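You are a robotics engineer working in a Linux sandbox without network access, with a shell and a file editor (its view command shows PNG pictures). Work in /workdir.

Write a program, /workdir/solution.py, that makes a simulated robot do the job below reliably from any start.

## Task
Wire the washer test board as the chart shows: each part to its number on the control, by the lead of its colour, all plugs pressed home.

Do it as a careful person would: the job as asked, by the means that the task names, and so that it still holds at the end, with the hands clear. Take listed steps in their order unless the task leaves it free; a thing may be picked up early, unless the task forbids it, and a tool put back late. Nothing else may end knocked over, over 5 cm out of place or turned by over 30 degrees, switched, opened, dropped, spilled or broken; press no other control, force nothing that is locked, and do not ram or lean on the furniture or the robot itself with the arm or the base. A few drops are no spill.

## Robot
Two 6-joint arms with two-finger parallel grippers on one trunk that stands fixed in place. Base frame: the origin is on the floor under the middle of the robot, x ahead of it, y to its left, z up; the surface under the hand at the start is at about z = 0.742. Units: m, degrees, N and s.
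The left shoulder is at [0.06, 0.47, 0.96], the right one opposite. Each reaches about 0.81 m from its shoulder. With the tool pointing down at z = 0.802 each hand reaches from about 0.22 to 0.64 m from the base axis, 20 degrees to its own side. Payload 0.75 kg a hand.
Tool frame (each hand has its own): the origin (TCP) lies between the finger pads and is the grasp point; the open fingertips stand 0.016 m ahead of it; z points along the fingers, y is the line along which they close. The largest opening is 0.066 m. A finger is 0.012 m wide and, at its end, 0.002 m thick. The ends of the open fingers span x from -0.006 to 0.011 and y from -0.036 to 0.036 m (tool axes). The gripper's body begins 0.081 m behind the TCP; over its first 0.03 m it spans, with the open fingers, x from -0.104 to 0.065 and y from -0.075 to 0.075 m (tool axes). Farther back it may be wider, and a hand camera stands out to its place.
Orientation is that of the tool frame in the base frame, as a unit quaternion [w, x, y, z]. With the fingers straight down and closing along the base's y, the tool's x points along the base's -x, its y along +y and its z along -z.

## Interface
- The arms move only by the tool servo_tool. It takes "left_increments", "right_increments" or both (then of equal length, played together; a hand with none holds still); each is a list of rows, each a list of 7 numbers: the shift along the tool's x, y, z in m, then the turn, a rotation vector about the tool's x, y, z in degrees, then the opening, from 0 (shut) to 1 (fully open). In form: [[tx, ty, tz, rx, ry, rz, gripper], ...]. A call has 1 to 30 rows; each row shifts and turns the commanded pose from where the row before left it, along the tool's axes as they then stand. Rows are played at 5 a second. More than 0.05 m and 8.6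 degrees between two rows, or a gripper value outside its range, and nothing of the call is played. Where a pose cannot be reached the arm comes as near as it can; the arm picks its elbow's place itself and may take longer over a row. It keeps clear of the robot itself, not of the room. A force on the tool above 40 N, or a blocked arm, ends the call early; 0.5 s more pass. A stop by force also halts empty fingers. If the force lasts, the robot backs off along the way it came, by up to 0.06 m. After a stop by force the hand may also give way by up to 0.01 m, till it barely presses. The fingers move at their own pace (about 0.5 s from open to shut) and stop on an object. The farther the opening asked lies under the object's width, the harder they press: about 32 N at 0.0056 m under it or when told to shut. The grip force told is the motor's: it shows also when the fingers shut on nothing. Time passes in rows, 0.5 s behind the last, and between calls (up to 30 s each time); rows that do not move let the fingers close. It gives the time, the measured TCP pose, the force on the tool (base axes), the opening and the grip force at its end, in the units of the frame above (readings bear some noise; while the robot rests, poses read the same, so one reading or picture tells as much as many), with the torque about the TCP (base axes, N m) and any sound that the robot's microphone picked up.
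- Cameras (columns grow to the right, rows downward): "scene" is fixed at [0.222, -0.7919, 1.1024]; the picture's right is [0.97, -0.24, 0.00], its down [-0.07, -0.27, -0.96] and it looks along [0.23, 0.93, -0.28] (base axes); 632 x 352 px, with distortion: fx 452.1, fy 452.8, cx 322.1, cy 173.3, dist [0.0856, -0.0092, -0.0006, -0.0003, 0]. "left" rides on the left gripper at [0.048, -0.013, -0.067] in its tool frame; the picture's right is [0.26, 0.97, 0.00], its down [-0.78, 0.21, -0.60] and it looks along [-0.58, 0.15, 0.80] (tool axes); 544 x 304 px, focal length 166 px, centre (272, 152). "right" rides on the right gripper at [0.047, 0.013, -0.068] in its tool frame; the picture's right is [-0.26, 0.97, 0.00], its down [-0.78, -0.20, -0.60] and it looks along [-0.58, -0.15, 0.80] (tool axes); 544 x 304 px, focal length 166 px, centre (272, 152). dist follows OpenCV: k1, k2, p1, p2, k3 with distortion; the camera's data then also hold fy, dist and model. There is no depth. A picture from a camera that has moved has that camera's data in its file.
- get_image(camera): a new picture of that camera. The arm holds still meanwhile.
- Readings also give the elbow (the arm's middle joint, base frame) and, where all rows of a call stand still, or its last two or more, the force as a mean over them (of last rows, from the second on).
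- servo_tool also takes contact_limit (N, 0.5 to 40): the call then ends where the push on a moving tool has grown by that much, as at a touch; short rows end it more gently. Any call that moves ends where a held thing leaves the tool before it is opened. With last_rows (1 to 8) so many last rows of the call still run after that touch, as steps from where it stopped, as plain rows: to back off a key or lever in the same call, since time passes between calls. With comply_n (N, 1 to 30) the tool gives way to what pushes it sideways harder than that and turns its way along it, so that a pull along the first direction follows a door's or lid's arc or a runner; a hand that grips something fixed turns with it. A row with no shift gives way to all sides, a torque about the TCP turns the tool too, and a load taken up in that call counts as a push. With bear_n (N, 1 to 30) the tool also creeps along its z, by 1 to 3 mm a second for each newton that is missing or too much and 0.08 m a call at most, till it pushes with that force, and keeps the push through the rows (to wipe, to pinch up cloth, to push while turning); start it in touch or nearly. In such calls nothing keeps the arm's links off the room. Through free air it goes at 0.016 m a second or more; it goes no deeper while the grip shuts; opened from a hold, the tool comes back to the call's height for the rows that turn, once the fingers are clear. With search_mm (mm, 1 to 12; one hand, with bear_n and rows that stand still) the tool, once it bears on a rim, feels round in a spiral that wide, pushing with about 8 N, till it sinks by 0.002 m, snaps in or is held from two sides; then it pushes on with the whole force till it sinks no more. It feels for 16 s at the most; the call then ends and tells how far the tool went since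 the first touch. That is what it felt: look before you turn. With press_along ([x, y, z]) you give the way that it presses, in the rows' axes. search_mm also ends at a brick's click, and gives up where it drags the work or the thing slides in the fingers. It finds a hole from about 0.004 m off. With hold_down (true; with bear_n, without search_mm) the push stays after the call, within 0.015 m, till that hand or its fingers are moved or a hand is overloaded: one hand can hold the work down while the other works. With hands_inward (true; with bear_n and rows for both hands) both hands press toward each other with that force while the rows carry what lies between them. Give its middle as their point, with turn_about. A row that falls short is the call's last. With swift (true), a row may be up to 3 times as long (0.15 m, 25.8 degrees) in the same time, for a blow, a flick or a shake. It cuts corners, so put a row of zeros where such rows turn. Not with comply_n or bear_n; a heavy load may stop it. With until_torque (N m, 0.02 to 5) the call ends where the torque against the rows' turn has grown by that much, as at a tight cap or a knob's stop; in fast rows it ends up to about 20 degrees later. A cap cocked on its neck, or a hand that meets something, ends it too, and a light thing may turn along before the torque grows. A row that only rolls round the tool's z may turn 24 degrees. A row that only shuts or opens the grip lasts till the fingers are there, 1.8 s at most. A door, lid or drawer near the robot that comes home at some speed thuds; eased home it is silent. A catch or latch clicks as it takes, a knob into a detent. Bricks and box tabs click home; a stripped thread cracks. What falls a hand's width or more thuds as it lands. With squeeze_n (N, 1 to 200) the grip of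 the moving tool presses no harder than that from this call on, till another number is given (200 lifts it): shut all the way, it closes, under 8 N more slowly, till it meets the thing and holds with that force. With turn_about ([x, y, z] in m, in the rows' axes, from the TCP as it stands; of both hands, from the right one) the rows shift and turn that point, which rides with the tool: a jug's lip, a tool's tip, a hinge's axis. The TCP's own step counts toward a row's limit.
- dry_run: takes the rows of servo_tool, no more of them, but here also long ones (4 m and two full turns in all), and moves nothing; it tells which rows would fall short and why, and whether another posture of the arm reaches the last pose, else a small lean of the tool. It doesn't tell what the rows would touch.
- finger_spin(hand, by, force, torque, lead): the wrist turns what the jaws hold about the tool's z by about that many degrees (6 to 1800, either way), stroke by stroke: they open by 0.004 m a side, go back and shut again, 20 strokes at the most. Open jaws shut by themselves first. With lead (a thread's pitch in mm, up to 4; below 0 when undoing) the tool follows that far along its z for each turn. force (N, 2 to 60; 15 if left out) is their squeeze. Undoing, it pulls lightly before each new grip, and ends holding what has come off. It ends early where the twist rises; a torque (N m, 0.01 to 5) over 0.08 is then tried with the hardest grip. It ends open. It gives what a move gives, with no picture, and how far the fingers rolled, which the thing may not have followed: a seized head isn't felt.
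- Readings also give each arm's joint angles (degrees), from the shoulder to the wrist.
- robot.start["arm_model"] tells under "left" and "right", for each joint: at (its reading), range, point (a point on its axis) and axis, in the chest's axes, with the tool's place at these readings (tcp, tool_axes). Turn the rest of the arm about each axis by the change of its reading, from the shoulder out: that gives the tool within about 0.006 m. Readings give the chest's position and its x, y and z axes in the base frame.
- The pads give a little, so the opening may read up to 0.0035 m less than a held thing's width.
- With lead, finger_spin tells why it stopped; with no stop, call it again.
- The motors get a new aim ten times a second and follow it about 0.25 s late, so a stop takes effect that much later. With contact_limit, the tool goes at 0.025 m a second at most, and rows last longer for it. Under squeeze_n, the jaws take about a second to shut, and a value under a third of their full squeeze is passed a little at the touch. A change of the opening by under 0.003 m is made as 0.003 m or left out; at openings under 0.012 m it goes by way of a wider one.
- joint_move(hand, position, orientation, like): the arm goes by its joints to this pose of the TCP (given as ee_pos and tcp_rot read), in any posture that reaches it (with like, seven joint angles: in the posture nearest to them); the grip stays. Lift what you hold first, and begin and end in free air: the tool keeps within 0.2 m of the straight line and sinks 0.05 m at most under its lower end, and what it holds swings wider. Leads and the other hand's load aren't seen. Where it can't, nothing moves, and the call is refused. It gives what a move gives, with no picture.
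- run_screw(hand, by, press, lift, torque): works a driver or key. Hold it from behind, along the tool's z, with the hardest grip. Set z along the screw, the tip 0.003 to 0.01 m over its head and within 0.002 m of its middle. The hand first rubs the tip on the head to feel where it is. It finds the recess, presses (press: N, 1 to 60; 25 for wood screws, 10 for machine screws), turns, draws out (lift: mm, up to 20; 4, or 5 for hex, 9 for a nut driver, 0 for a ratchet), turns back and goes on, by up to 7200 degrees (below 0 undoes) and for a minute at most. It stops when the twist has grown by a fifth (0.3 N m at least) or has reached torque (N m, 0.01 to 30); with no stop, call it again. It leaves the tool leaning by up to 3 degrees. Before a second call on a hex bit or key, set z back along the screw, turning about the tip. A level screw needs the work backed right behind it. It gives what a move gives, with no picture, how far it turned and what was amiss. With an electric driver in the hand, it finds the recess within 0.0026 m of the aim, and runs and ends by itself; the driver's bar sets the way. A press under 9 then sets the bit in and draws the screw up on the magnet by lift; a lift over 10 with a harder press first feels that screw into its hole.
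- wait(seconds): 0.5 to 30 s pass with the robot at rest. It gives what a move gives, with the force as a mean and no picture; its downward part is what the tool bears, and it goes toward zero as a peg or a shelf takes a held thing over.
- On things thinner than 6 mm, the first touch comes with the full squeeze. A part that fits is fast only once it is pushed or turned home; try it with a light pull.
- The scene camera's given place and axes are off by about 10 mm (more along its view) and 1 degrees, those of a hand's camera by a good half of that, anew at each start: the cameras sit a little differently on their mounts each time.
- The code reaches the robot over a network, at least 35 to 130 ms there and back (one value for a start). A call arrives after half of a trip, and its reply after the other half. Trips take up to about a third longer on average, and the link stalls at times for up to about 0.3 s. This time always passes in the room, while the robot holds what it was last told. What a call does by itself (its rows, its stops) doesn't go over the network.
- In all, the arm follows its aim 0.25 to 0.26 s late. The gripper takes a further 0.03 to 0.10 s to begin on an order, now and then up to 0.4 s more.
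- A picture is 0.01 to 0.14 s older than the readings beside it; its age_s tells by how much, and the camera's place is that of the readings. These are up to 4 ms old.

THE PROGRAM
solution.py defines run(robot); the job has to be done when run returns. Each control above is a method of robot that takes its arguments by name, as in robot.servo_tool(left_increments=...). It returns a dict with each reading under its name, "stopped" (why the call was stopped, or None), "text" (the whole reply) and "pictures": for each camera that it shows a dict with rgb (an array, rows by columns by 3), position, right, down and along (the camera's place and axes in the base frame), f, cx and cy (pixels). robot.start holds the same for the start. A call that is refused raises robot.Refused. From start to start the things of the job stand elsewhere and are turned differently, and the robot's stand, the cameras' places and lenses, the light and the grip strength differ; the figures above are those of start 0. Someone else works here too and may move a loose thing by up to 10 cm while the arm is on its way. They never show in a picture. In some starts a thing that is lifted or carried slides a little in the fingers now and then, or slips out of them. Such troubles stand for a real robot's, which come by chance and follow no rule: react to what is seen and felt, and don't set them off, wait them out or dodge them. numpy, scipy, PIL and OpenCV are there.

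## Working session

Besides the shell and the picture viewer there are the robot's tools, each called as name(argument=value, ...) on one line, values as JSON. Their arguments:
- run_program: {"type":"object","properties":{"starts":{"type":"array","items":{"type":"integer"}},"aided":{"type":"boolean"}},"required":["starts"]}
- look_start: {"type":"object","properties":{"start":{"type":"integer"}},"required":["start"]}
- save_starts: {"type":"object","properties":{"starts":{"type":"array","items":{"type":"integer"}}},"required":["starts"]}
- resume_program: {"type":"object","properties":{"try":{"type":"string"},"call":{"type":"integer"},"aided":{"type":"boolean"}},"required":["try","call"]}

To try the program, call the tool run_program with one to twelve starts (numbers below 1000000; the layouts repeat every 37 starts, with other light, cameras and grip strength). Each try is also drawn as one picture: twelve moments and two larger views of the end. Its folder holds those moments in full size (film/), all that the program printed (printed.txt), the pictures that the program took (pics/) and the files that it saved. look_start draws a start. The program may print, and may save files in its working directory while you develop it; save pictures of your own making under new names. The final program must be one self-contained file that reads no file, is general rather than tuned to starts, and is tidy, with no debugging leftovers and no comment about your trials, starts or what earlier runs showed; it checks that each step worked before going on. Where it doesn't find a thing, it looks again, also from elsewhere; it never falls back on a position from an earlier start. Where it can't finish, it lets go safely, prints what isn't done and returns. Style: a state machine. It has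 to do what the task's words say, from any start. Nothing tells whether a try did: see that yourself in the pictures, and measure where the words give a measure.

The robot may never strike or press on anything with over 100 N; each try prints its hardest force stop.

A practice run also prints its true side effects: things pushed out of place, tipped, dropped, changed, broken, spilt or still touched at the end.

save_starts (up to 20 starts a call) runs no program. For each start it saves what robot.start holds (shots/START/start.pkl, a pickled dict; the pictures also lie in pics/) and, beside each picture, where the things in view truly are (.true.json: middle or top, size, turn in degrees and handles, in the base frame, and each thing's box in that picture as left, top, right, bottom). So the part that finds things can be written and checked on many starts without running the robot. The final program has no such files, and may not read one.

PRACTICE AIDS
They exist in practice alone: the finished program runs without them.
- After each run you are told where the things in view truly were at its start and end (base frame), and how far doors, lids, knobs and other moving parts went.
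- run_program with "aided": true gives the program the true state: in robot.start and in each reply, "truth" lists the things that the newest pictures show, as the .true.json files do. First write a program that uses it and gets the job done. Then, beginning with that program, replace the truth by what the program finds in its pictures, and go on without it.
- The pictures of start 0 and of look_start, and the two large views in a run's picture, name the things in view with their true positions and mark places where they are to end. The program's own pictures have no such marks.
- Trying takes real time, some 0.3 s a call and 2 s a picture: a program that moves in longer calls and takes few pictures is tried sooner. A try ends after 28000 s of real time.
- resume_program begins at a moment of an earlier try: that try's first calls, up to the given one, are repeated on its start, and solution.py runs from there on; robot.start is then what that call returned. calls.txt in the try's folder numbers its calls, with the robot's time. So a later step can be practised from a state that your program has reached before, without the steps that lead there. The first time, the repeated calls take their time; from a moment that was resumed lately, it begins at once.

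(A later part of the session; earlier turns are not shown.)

run_program(starts=[1000,1003,1006,1009,1012,1015,1018,1021,1024,1027,1030,1033], aided=false)

```text
start 1000: the program ran to its end; ended at 1273 s after 686 calls; force stops 0; side effects: none; picture: runs/080_start1000/film.png
truly, at the start (base frame, m): yellow lead middle [0.626, 0.429, 0.743]; yellow plug middle [0.578, 0.335, 0.746], turned 166.0 degrees; yellow plug middle [0.625, 0.324, 0.746], turned 166.0 degrees; red lead middle [0.43, -0.321, 0.743]; red plug middle [0.426, -0.216, 0.746], turned -11.0 degrees; red plug middle [0.473, -0.225, 0.746], turned -11.0 degrees; blue lead middle [0.4, 0.426, 0.743]; blue plug middle [0.356, 0.329, 0.746], turned 169.0 degrees; blue plug middle [0.404, 0.32, 0.746], turned 169.0 degrees; green lead middle [0.56, -0.347, 0.743]; green plug middle [0.549, -0.242, 0.746], turned -7.0 degrees; green plug middle [0.597, -0.248, 0.746], turned -7.0 degrees; black lead middle [0.487, 0.439, 0.743]; black plug middle [0.471, 0.334, 0.746], turned -176.0 degrees; black plug middle [0.519, 0.338, 0.746], turned -176.0 degrees
truly, at the end (base frame, m): yellow lead middle [0.554, 0.172, 0.837]; yellow plug middle [0.451, 0.185, 0.798], turned 95.0 degrees; yellow plug middle [0.593, 0.107, 0.798], turned 97.0 degrees; red lead middle [0.556, 0.16, 0.818]; red plug middle [0.588, 0.159, 0.798], turned -83.0 degrees; red plug middle [0.458, 0.114, 0.798], turned 96.0 degrees; blue lead middle [0.536, -0.035, 0.831]; blue plug middle [0.465, 0.042, 0.798], turned 95.0 degrees; blue plug middle [0.604, 0.004, 0.799], turned -85.0 degrees; green lead middle [0.566, -0.06, 0.805]; green plug middle [0.472, -0.029, 0.798], turned 96.0 degrees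; green plug middle [0.609, -0.048, 0.798], turned 95.0 degrees; black lead middle [0.528, 0.004, 0.83]; black plug middle [0.599, 0.055, 0.799], turned -84.0 degrees; black plug middle [0.48, -0.101, 0.798], turned -85.0 degrees
In hand_over: the plug has turned between the fingers

start 1003: the program ran to its end; ended at 1156 s after 643 calls; force stops 0; side effects: none; picture: runs/080_start1003/film.png
truly, at the start (base frame, m): yellow lead middle [0.575, 0.25, 0.735]; yellow plug middle [0.582, 0.145, 0.738], turned -164.0 degrees; yellow plug middle [0.628, 0.158, 0.738], turned -164.0 degrees; red lead middle [0.287, -0.375, 0.735]; red plug middle [0.282, -0.27, 0.738], turned -11.0 degrees; red plug middle [0.329, -0.279, 0.738], turned -11.0 degrees; blue lead middle [0.309, 0.331, 0.735]; blue plug middle [0.237, 0.252, 0.738], turned 151.0 degrees; blue plug middle [0.279, 0.229, 0.738], turned 151.0 degrees; green lead middle [0.509, -0.409, 0.735]; green plug middle [0.455, -0.319, 0.738], turned 18.0 degrees; green plug middle [0.5, -0.304, 0.738], turned 18.0 degrees; black lead middle [0.411, 0.33, 0.735]; black plug middle [0.355, 0.239, 0.738], turned 161.0 degrees; black plug middle [0.4, 0.224, 0.738], turned 161.0 degrees
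truly, at the end (base frame, m): yellow lead middle [0.454, 0.117, 0.825]; yellow plug middle [0.355, 0.12, 0.789], turned 92.0 degrees; yellow plug middle [0.491, 0.03, 0.789], turned -89.0 degrees; red lead middle [0.424, 0.064, 0.811]; red plug middle [0.49, 0.082, 0.789], turned 92.0 degrees; red plug middle [0.356, 0.048, 0.789], turned -89.0 degrees; blue lead middle [0.435, -0.05, 0.796]; blue plug middle [0.357, -0.024, 0.789], turned 91.0 degrees; blue plug middle [0.493, -0.074, 0.79], turned -89.0 degrees; green lead middle [0.442, -0.134, 0.793]; green plug middle [0.493, -0.126, 0.789], turned -90.0 degrees; green plug middle [0.359, -0.095, 0.789], turned 91.0 degrees; black lead middle [0.423, -0.106, 0.805]; black plug middle [0.491, -0.022, 0.789], turned 90.0 degrees; black plug middle [0.359, -0.168, 0.789], turned -90.0 degrees

start 1006: the program ran to its end; ended at 1362 s after 767 calls; force stops 0; side effects: none; picture: runs/080_start1006/film.png
truly, at the start (base frame, m): yellow lead middle [0.564, 0.39, 0.75]; yellow plug middle [0.541, 0.287, 0.754], turned -179.0 degrees; yellow plug middle [0.589, 0.288, 0.754], turned -179.0 degrees; red lead middle [0.353, -0.346, 0.75]; red plug middle [0.292, -0.26, 0.754], turned 22.0 degrees; red plug middle [0.336, -0.242, 0.754], turned 22.0 degrees; blue lead middle [0.301, 0.36, 0.75]; blue plug middle [0.278, 0.257, 0.754], turned -179.0 degrees; blue plug middle [0.326, 0.257, 0.754], turned -179.0 degrees; green lead middle [0.504, -0.325, 0.75]; green plug middle [0.48, -0.222, 0.754], turned -1.0 degrees; green plug middle [0.529, -0.223, 0.754], turned -1.0 degrees; black lead middle [0.426, 0.392, 0.75]; black plug middle [0.425, 0.286, 0.754], turned -168.0 degrees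; black plug middle [0.472, 0.296, 0.754], turned -168.0 degrees; wiring chart middle [0.75, -0.024, 0.88], turned -82.0 degrees
truly, at the end (base frame, m): yellow lead middle [0.51, 0.151, 0.854]; yellow plug middle [0.406, 0.159, 0.805], turned 87.0 degrees; yellow plug middle [0.535, 0.06, 0.805], turned 87.0 degrees; red lead middle [0.484, 0.051, 0.824]; red plug middle [0.538, 0.112, 0.805], turned 87.0 degrees; red plug middle [0.403, 0.087, 0.805], turned -92.0 degrees; blue lead middle [0.46, -0.017, 0.813]; blue plug middle [0.529, -0.044, 0.805], turned -94.0 degrees; blue plug middle [0.399, 0.015, 0.805], turned -93.0 degrees; green lead middle [0.481, -0.103, 0.812]; green plug middle [0.395, -0.057, 0.805], turned 89.0 degrees; green plug middle [0.527, -0.096, 0.805], turned 87.0 degrees; black lead middle [0.465, -0.055, 0.827]; black plug middle [0.391, -0.128, 0.805], turned -94.0 degrees; black plug middle [0.532, 0.008, 0.805], turned -92.0 degrees
In lift: stopped in row 4 (right hand): the held thing left the tool; the commanded pose is now the measured one
In hand_over: the plug has turned between the fingers

start 1009: the program ran to its end; ended at 1338 s after 792 calls; force stops 0; side effects: none; picture: runs/080_start1009/film.png
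truly, at the start (base frame, m): yellow lead middle [0.62, 0.223, 0.746]; yellow plug middle [0.55, 0.144, 0.75], turned 152.0 degrees; yellow plug middle [0.592, 0.121, 0.75], turned 152.0 degrees; red lead middle [0.279, -0.443, 0.746]; red plug middle [0.289, -0.338, 0.75], turned -18.0 degrees; red plug middle [0.334, -0.353, 0.75], turned -18.0 degrees; blue lead middle [0.355, 0.229, 0.746]; blue plug middle [0.302, 0.137, 0.75], turned 163.0 degrees; blue plug middle [0.348, 0.123, 0.75], turned 163.0 degrees; green lead middle [0.491, -0.482, 0.746]; green plug middle [0.427, -0.398, 0.75], turned 24.0 degrees; green plug middle [0.47, -0.378, 0.75], turned 24.0 degrees; black lead middle [0.439, 0.262, 0.746]; black plug middle [0.4, 0.163, 0.75], turned 171.0 degrees; black plug middle [0.448, 0.156, 0.75], turned 171.0 degrees; wiring chart middle [0.73, -0.093, 0.876], turned -105.0 degrees
truly, at the end (base frame, m): yellow lead middle [0.459, -0.046, 0.826]; yellow plug middle [0.493, -0.081, 0.801], turned 83.0 degrees; yellow plug middle [0.372, 0.026, 0.802], turned 82.0 degrees; red lead middle [0.426, -0.057, 0.807]; red plug middle [0.363, -0.044, 0.801], turned -97.0 degrees; red plug middle [0.5, -0.028, 0.801], turned -97.0 degrees; blue lead middle [0.435, -0.119, 0.828]; blue plug middle [0.481, -0.184, 0.801], turned -96.0 degrees; blue plug middle [0.355, -0.116, 0.801], turned 83.0 degrees; green lead middle [0.433, -0.233, 0.81]; green plug middle [0.346, -0.187, 0.801], turned 84.0 degrees; green plug middle [0.475, -0.235, 0.801], turned 82.0 degrees; black lead middle [0.417, -0.2, 0.835]; black plug middle [0.337, -0.259, 0.801], turned -97.0 degrees; black plug middle [0.488, -0.132, 0.801], turned -97.0 degrees
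In meet: stopped in row 8 (left hand): the held thing left the tool; the commanded pose is now the measured one

start 1012: the program ran to its end; ended at 1104 s after 628 calls; force stops 0; side effects: none; picture: runs/080_start1012/film.png
truly, at the start (base frame, m): yellow lead middle [0.571, 0.355, 0.752]; yellow plug middle [0.559, 0.252, 0.755], turned -177.0 degrees; yellow plug middle [0.606, 0.254, 0.755], turned -173.0 degrees; red lead middle [0.349, -0.33, 0.752]; red plug middle [0.346, -0.224, 0.755], turned -11.0 degrees; red plug middle [0.393, -0.234, 0.755], turned -11.0 degrees; blue lead middle [0.392, 0.411, 0.752]; blue plug middle [0.361, 0.31, 0.755], turned 176.0 degrees; blue plug middle [0.409, 0.306, 0.755], turned 176.0 degrees; green lead middle [0.516, -0.364, 0.752]; green plug middle [0.537, -0.26, 0.755], turned -25.0 degrees; green plug middle [0.581, -0.28, 0.755], turned -25.0 degrees; black lead middle [0.49, 0.382, 0.752]; black plug middle [0.458, 0.281, 0.755], turned 171.0 degrees; black plug middle [0.499, 0.277, 0.755], turned 171.0 degrees
truly, at the end (base frame, m): yellow lead middle [0.535, 0.151, 0.869]; yellow plug middle [0.439, 0.163, 0.806], turned 86.0 degrees; yellow plug middle [0.566, 0.062, 0.806], turned 86.0 degrees; red lead middle [0.505, 0.056, 0.826]; red plug middle [0.57, 0.114, 0.806], turned 87.0 degrees; red plug middle [0.434, 0.091, 0.806], turned -93.0 degrees; blue lead middle [0.491, -0.023, 0.809]; blue plug middle [0.428, 0.02, 0.807], turned 86.0 degrees; blue plug middle [0.559, -0.042, 0.806], turned -95.0 degrees; green lead middle [0.512, -0.097, 0.816]; green plug middle [0.424, -0.053, 0.806], turned 85.0 degrees; green plug middle [0.555, -0.094, 0.806], turned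 85.0 degrees; black lead middle [0.518, -0.05, 0.833]; black plug middle [0.418, -0.124, 0.806], turned -93.0 degrees; black plug middle [0.562, 0.01, 0.806], turned -94.0 degrees

start 1015: the program ran to its end; ended at 1241 s after 676 calls; force stops 0; side effects: none; picture: runs/080_start1015/film.png
truly, at the start (base frame, m): yellow lead middle [0.506, 0.329, 0.75]; yellow plug middle [0.516, 0.224, 0.754], turned -161.0 degrees; yellow plug middle [0.562, 0.239, 0.754], turned -161.0 degrees; red lead middle [0.432, -0.397, 0.75]; red plug middle [0.385, -0.303, 0.754], turned 14.0 degrees; red plug middle [0.431, -0.291, 0.754], turned 14.0 degrees; blue lead middle [0.354, 0.367, 0.75]; blue plug middle [0.303, 0.273, 0.754], turned 165.0 degrees; blue plug middle [0.349, 0.261, 0.754], turned 165.0 degrees; green lead middle [0.604, -0.343, 0.75]; green plug middle [0.553, -0.25, 0.754], turned 15.0 degrees; green plug middle [0.599, -0.237, 0.754], turned 15.0 degrees; black lead middle [0.428, 0.357, 0.75]; black plug middle [0.398, 0.255, 0.754], turned 176.0 degrees; black plug middle [0.446, 0.252, 0.754], turned 176.0 degrees
truly, at the end (base frame, m): yellow lead middle [0.512, 0.101, 0.842]; yellow plug middle [0.414, 0.129, 0.805], turned 94.0 degrees; yellow plug middle [0.556, 0.05, 0.805], turned 95.0 degrees; red lead middle [0.525, 0.067, 0.827]; red plug middle [0.551, 0.102, 0.805], turned -85.0 degrees; red plug middle [0.421, 0.057, 0.805], turned -85.0 degrees; blue lead middle [0.494, -0.091, 0.844]; blue plug middle [0.427, -0.015, 0.805], turned -85.0 degrees; blue plug middle [0.566, -0.054, 0.805], turned -85.0 degrees; green lead middle [0.529, -0.116, 0.814]; green plug middle [0.434, -0.086, 0.805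], turned 96.0 degrees; green plug middle [0.57, -0.105, 0.805], turned 95.0 degrees; black lead middle [0.495, -0.084, 0.833]; black plug middle [0.56, -0.001, 0.805], turned 95.0 degrees; black plug middle [0.441, -0.158, 0.805], turned -85.0 degrees

start 1018: the program ran to its end; ended at 1278 s after 706 calls; force stops 0; side effects: none; picture: runs/080_start1018/film.png
truly, at the start (base frame, m): yellow lead middle [0.549, 0.442, 0.735]; yellow plug middle [0.508, 0.345, 0.738], turned 170.0 degrees; yellow plug middle [0.555, 0.337, 0.738], turned 170.0 degrees; red lead middle [0.304, -0.287, 0.735]; red plug middle [0.292, -0.182, 0.738], turned -7.0 degrees; red plug middle [0.34, -0.188, 0.738], turned -7.0 degrees; blue lead middle [0.27, 0.446, 0.751]; blue plug middle [0.282, 0.344, 0.741], turned 163.0 degrees; blue plug middle [0.312, 0.353, 0.742], turned 116.0 degrees; green lead middle [0.575, -0.292, 0.735]; green plug middle [0.503, -0.215, 0.738], turned 30.0 degrees; green plug middle [0.544, -0.191, 0.738], turned 30.0 degrees; black lead middle [0.375, 0.421, 0.735]; black plug middle [0.418, 0.322, 0.738], turned -149.0 degrees; black plug middle [0.454, 0.353, 0.738], turned -143.0 degrees; wiring chart middle [0.727, 0.172, 0.865], turned -106.0 degrees
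truly, at the end (base frame, m): yellow lead middle [0.464, 0.178, 0.805]; yellow plug middle [0.365, 0.211, 0.79], turned 88.0 degrees; yellow plug middle [0.497, 0.116, 0.79], turned 88.0 degrees; red lead middle [0.431, 0.116, 0.805]; red plug middle [0.498, 0.169, 0.79], turned 88.0 degrees; red plug middle [0.363, 0.14, 0.79], turned -90.0 degrees; blue lead middle [0.459, 0.076, 0.804]; blue plug middle [0.495, 0.013, 0.79], turned 88.0 degrees; blue plug middle [0.362, 0.068, 0.79], turned 88.0 degrees; green lead middle [0.456, -0.032, 0.802]; green plug middle [0.36, -0.004, 0.79], turned 89.0 degrees; green plug middle [0.493, -0.04, 0.79], turned 89.0 degrees; black lead middle [0.434, 0.007, 0.806]; black plug middle [0.495, 0.064, 0.79], turned 89.0 degrees; black plug middle [0.358, -0.077, 0.79], turned -91.0 degrees

start 1021: the program ran to its end; ended at 1229 s after 702 calls; force stops 0; side effects: none; picture: runs/080_start1021/film.png
truly, at the start (base frame, m): yellow lead middle [0.487, 0.47, 0.745]; yellow plug middle [0.526, 0.373, 0.746], turned -147.0 degrees; yellow plug middle [0.567, 0.4, 0.746], turned -142.0 degrees; red lead middle [0.416, -0.292, 0.743]; red plug middle [0.43, -0.187, 0.746], turned -21.0 degrees; red plug middle [0.474, -0.204, 0.746], turned -21.0 degrees; blue lead middle [0.261, 0.42, 0.743]; blue plug middle [0.314, 0.328, 0.746], turned -137.0 degrees; blue plug middle [0.349, 0.361, 0.746], turned -137.0 degrees; green lead middle [0.638, -0.241, 0.743]; green plug middle [0.626, -0.136, 0.746], turned -7.0 degrees; green plug middle [0.674, -0.142, 0.746], turned -7.0 degrees; black lead middle [0.459, 0.483, 0.745]; black plug middle [0.417, 0.385, 0.746], turned 168.0 degrees; black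 plug middle [0.458, 0.379, 0.747], turned 165.0 degrees
truly, at the end (base frame, m): yellow lead middle [0.498, 0.188, 0.878]; yellow plug middle [0.568, 0.168, 0.798], turned -83.0 degrees; yellow plug middle [0.423, 0.244, 0.798], turned 97.0 degrees; red lead middle [0.505, 0.185, 0.82]; red plug middle [0.561, 0.22, 0.798], turned 97.0 degrees; red plug middle [0.432, 0.172, 0.798], turned -83.0 degrees; blue lead middle [0.525, 0.121, 0.817]; blue plug middle [0.58, 0.065, 0.798], turned 98.0 degrees; blue plug middle [0.441, 0.101, 0.798], turned 96.0 degrees; green lead middle [0.545, 0.003, 0.807]; green plug middle [0.449, 0.029, 0.798], turned 96.0 degrees; green plug middle [0.586, 0.014, 0.798], turned 99.0 degrees; black lead middle [0.544, 0.014, 0.842]; black plug middle [0.574, 0.116, 0.798], turned -83.0 degrees; black plug middle [0.458, -0.042, 0.798], turned -82.0 degrees

start 1024: the program ran to its end; ended at 1201 s after 679 calls; force stops 0; side effects: none; picture: runs/080_start1024/film.png
truly, at the start (base frame, m): yellow lead middle [0.57, 0.356, 0.737]; yellow plug middle [0.569, 0.25, 0.74], turned -167.0 degrees; yellow plug middle [0.615, 0.261, 0.74], turned -167.0 degrees; red lead middle [0.396, -0.355, 0.737]; red plug middle [0.313, -0.291, 0.74], turned 39.0 degrees; red plug middle [0.35, -0.26, 0.74], turned 39.0 degrees; blue lead middle [0.314, 0.345, 0.737]; blue plug middle [0.254, 0.257, 0.74], turned 159.0 degrees; blue plug middle [0.299, 0.24, 0.74], turned 159.0 degrees; green lead middle [0.634, -0.331, 0.737]; green plug middle [0.564, -0.251, 0.74], turned 28.0 degrees; green plug middle [0.606, -0.229, 0.74], turned 28.0 degrees; black lead middle [0.458, 0.347, 0.737]; black plug middle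 [0.458, 0.24, 0.74], turned -167.0 degrees; black plug middle [0.504, 0.251, 0.74], turned -167.0 degrees
truly, at the end (base frame, m): yellow lead middle [0.455, 0.13, 0.804]; yellow plug middle [0.361, 0.145, 0.792], turned 96.0 degrees; yellow plug middle [0.504, 0.068, 0.792], turned 96.0 degrees; red lead middle [0.435, 0.096, 0.816]; red plug middle [0.499, 0.12, 0.792], turned 96.0 degrees; red plug middle [0.369, 0.074, 0.792], turned -84.0 degrees; blue lead middle [0.447, -0.027, 0.796]; blue plug middle [0.376, 0.003, 0.792], turned -84.0 degrees; blue plug middle [0.515, -0.035, 0.792], turned -84.0 degrees; green lead middle [0.475, -0.099, 0.799]; green plug middle [0.52, -0.087, 0.792], turned -85.0 degrees; green plug middle [0.384, -0.069, 0.792], turned 96.0 degrees; black lead middle [0.412, -0.042, 0.831]; black plug middle [0.391, -0.141, 0.792], turned -84.0 degrees; black plug middle [0.509, 0.016, 0.792], turned -83.0 degrees
In lift: stopped in row 4 (right hand): the held thing left the tool; the commanded pose is now the measured one

start 1027: the program ran to its end; ended at 2130 s after 1387 calls; force stops 0; side effects: yellow lead b on the floor; yellow lead a is still touched; picture: runs/080_start1027/film.png
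truly, at the start (base frame, m): yellow lead middle [0.46, 0.395, 0.736]; yellow plug middle [0.478, 0.292, 0.738], turned -156.0 degrees; yellow plug middle [0.523, 0.308, 0.738], turned -156.0 degrees; red lead middle [0.315, -0.35, 0.735]; red plug middle [0.31, -0.244, 0.738], turned -11.0 degrees; red plug middle [0.357, -0.253, 0.738], turned -11.0 degrees; blue lead middle [0.323, 0.364, 0.735]; blue plug middle [0.3, 0.26, 0.738], turned -179.0 degrees; blue plug middle [0.348, 0.261, 0.738], turned -179.0 degrees; green lead middle [0.469, -0.38, 0.735]; green plug middle [0.409, -0.293, 0.738], turned 22.0 degrees; green plug middle [0.453, -0.276, 0.738], turned 22.0 degrees; black lead middle [0.402, 0.37, 0.736]; black plug middle [0.388, 0.265, 0.738], turned -175.0 degrees; black plug middle [0.435, 0.27, 0.738], turned -172.0 degrees; wiring chart middle [0.715, 0.076, 0.865], turned -91.0 degrees
truly, at the end (base frame, m): red lead middle [0.444, 0.053, 0.81]; red plug middle [0.504, 0.116, 0.79], turned 89.0 degrees; red plug middle [0.369, 0.084, 0.79], turned -90.0 degrees; blue lead middle [0.451, -0.049, 0.817]; blue plug middle [0.503, -0.04, 0.79], turned -91.0 degrees; blue plug middle [0.369, 0.012, 0.79], turned -90.0 degrees; green lead middle [0.463, -0.078, 0.809]; green plug middle [0.503, -0.092, 0.79], turned -91.0 degrees; green plug middle [0.369, -0.06, 0.79], turned 91.0 degrees; black lead middle [0.431, -0.05, 0.821]; black plug middle [0.369, -0.132, 0.79], turned -91.0 degrees; black plug middle [0.504, 0.011, 0.79], turned -90.0 degrees
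In hand_over: the plug has turned between the fingers
Not done: the yellow lead is not plugged into the coin drop.
Not done: the yellow lead is not plugged into control 2.

start 1030: the program ran to its end; ended at 1205 s after 680 calls; force stops 0; side effects: none; picture: runs/080_start1030/film.png
truly, at the start (base frame, m): yellow lead middle [0.519, 0.359, 0.75]; yellow plug middle [0.519, 0.253, 0.753], turned -167.0 degrees; yellow plug middle [0.565, 0.264, 0.753], turned -167.0 degrees; red lead middle [0.312, -0.377, 0.75]; red plug middle [0.331, -0.273, 0.753], turned -24.0 degrees; red plug middle [0.375, -0.292, 0.753], turned -24.0 degrees; blue lead middle [0.283, 0.357, 0.75]; blue plug middle [0.298, 0.252, 0.753], turned -159.0 degrees; blue plug middle [0.343, 0.27, 0.753], turned -159.0 degrees; green lead middle [0.565, -0.369, 0.75]; green plug middle [0.515, -0.276, 0.753], turned 15.0 degrees; green plug middle [0.562, -0.264, 0.753], turned 15.0 degrees; black lead middle [0.432, 0.332, 0.75]; black plug middle [0.4, 0.231, 0.753], turned 175.0 degrees; black plug middle [0.447, 0.227, 0.753], turned 175.0 degrees
truly, at the end (base frame, m): yellow lead middle [0.505, 0.11, 0.824]; yellow plug middle [0.407, 0.14, 0.805], turned 86.0 degrees; yellow plug middle [0.536, 0.04, 0.805], turned 87.0 degrees; red lead middle [0.474, 0.042, 0.825]; red plug middle [0.403, 0.068, 0.805], turned -92.0 degrees; red plug middle [0.539, 0.092, 0.805], turned -93.0 degrees; blue lead middle [0.493, -0.005, 0.826]; blue plug middle [0.399, -0.004, 0.805], turned 87.0 degrees; blue plug middle [0.529, -0.063, 0.805], turned -95.0 degrees; green lead middle [0.481, -0.112, 0.817]; green plug middle [0.394, -0.075, 0.805], turned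 87.0 degrees; green plug middle [0.526, -0.116, 0.805], turned 87.0 degrees; black lead middle [0.454, -0.08, 0.831]; black plug middle [0.532, -0.012, 0.805], turned 86.0 degrees; black plug middle [0.39, -0.147, 0.805], turned -94.0 degrees

start 1033: the program ran to its end; ended at 1314 s after 721 calls; force stops 0; side effects: none; picture: runs/080_start1033/film.png
truly, at the start (base frame, m): yellow lead middle [0.536, 0.447, 0.742]; yellow plug middle [0.544, 0.342, 0.746], turned -163.0 degrees; yellow plug middle [0.589, 0.356, 0.746], turned -163.0 degrees; red lead middle [0.327, -0.28, 0.742]; red plug middle [0.339, -0.175, 0.746], turned -20.0 degrees; red plug middle [0.384, -0.191, 0.746], turned -20.0 degrees; blue lead middle [0.257, 0.448, 0.742]; blue plug middle [0.242, 0.343, 0.746], turned -175.0 degrees; blue plug middle [0.29, 0.347, 0.746], turned -175.0 degrees; green lead middle [0.514, -0.265, 0.742]; green plug middle [0.494, -0.161, 0.746], turned -2.0 degrees; green plug middle [0.542, -0.163, 0.746], turned -2.0 degrees; black lead middle [0.4, 0.497, 0.742]; black plug middle [0.38, 0.393, 0.746], turned -178.0 degrees; black plug middle [0.428, 0.395, 0.746], turned -178.0 degrees; wiring chart middle [0.736, 0.033, 0.872], turned -93.0 degrees
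truly, at the end (base frame, m): yellow lead middle [0.442, 0.242, 0.821]; yellow plug middle [0.348, 0.241, 0.797], turned 94.0 degrees; yellow plug middle [0.49, 0.162, 0.797], turned -84.0 degrees; red lead middle [0.421, 0.165, 0.803]; red plug middle [0.485, 0.214, 0.797], turned 94.0 degrees; red plug middle [0.354, 0.17, 0.797], turned -84.0 degrees; blue lead middle [0.454, 0.11, 0.81]; blue plug middle [0.499, 0.058, 0.797], turned -84.0 degrees; blue plug middle [0.361, 0.098, 0.797], turned 95.0 degrees; green lead middle [0.461, 0.0, 0.808]; green plug middle [0.367, 0.026, 0.797], turned 95.0 degrees; green plug middle [0.502, 0.007, 0.798], turned 95.0 degrees; black lead middle [0.46, 0.021, 0.825]; black plug middle [0.494, 0.11, 0.797], turned 95.0 degrees; black plug middle [0.373, -0.045, 0.797], turned -85.0 degrees
```

```bash
cd /workdir && ls && wc -l src/*.py && ls runs | tail -15 && ls runs/080_start1027 && cat runs/080_start1027/printed.txt | head -30
```

```text
dev
old
pics
runs
shots
solution.py
src
start0
view
   93 src/10_geometry.py
   67 src/15_kinematics.py
  139 src/20_edges.py
   92 src/30_camera.py
   73 src/40_board.py
   58 src/45_rig.py
  169 src/50_arms.py
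  162 src/60_plugs.py
  217 src/70_planner.py
  685 src/80_job.py
 1755 total
079_start346
079_start355
079_start357
080_start1000
080_start1003
080_start1006
080_start1009
080_start1012
080_start1015
080_start1018
080_start1021
080_start1024
080_start1027
080_start1030
080_start1033
calls.txt
film
film.png
pics
printed.txt
solution.py
In hand_over: the plug has turned between the fingers
Not done: the yellow lead is not plugged into the coin drop.
Not done: the yellow lead is not plugged into control 2.
```

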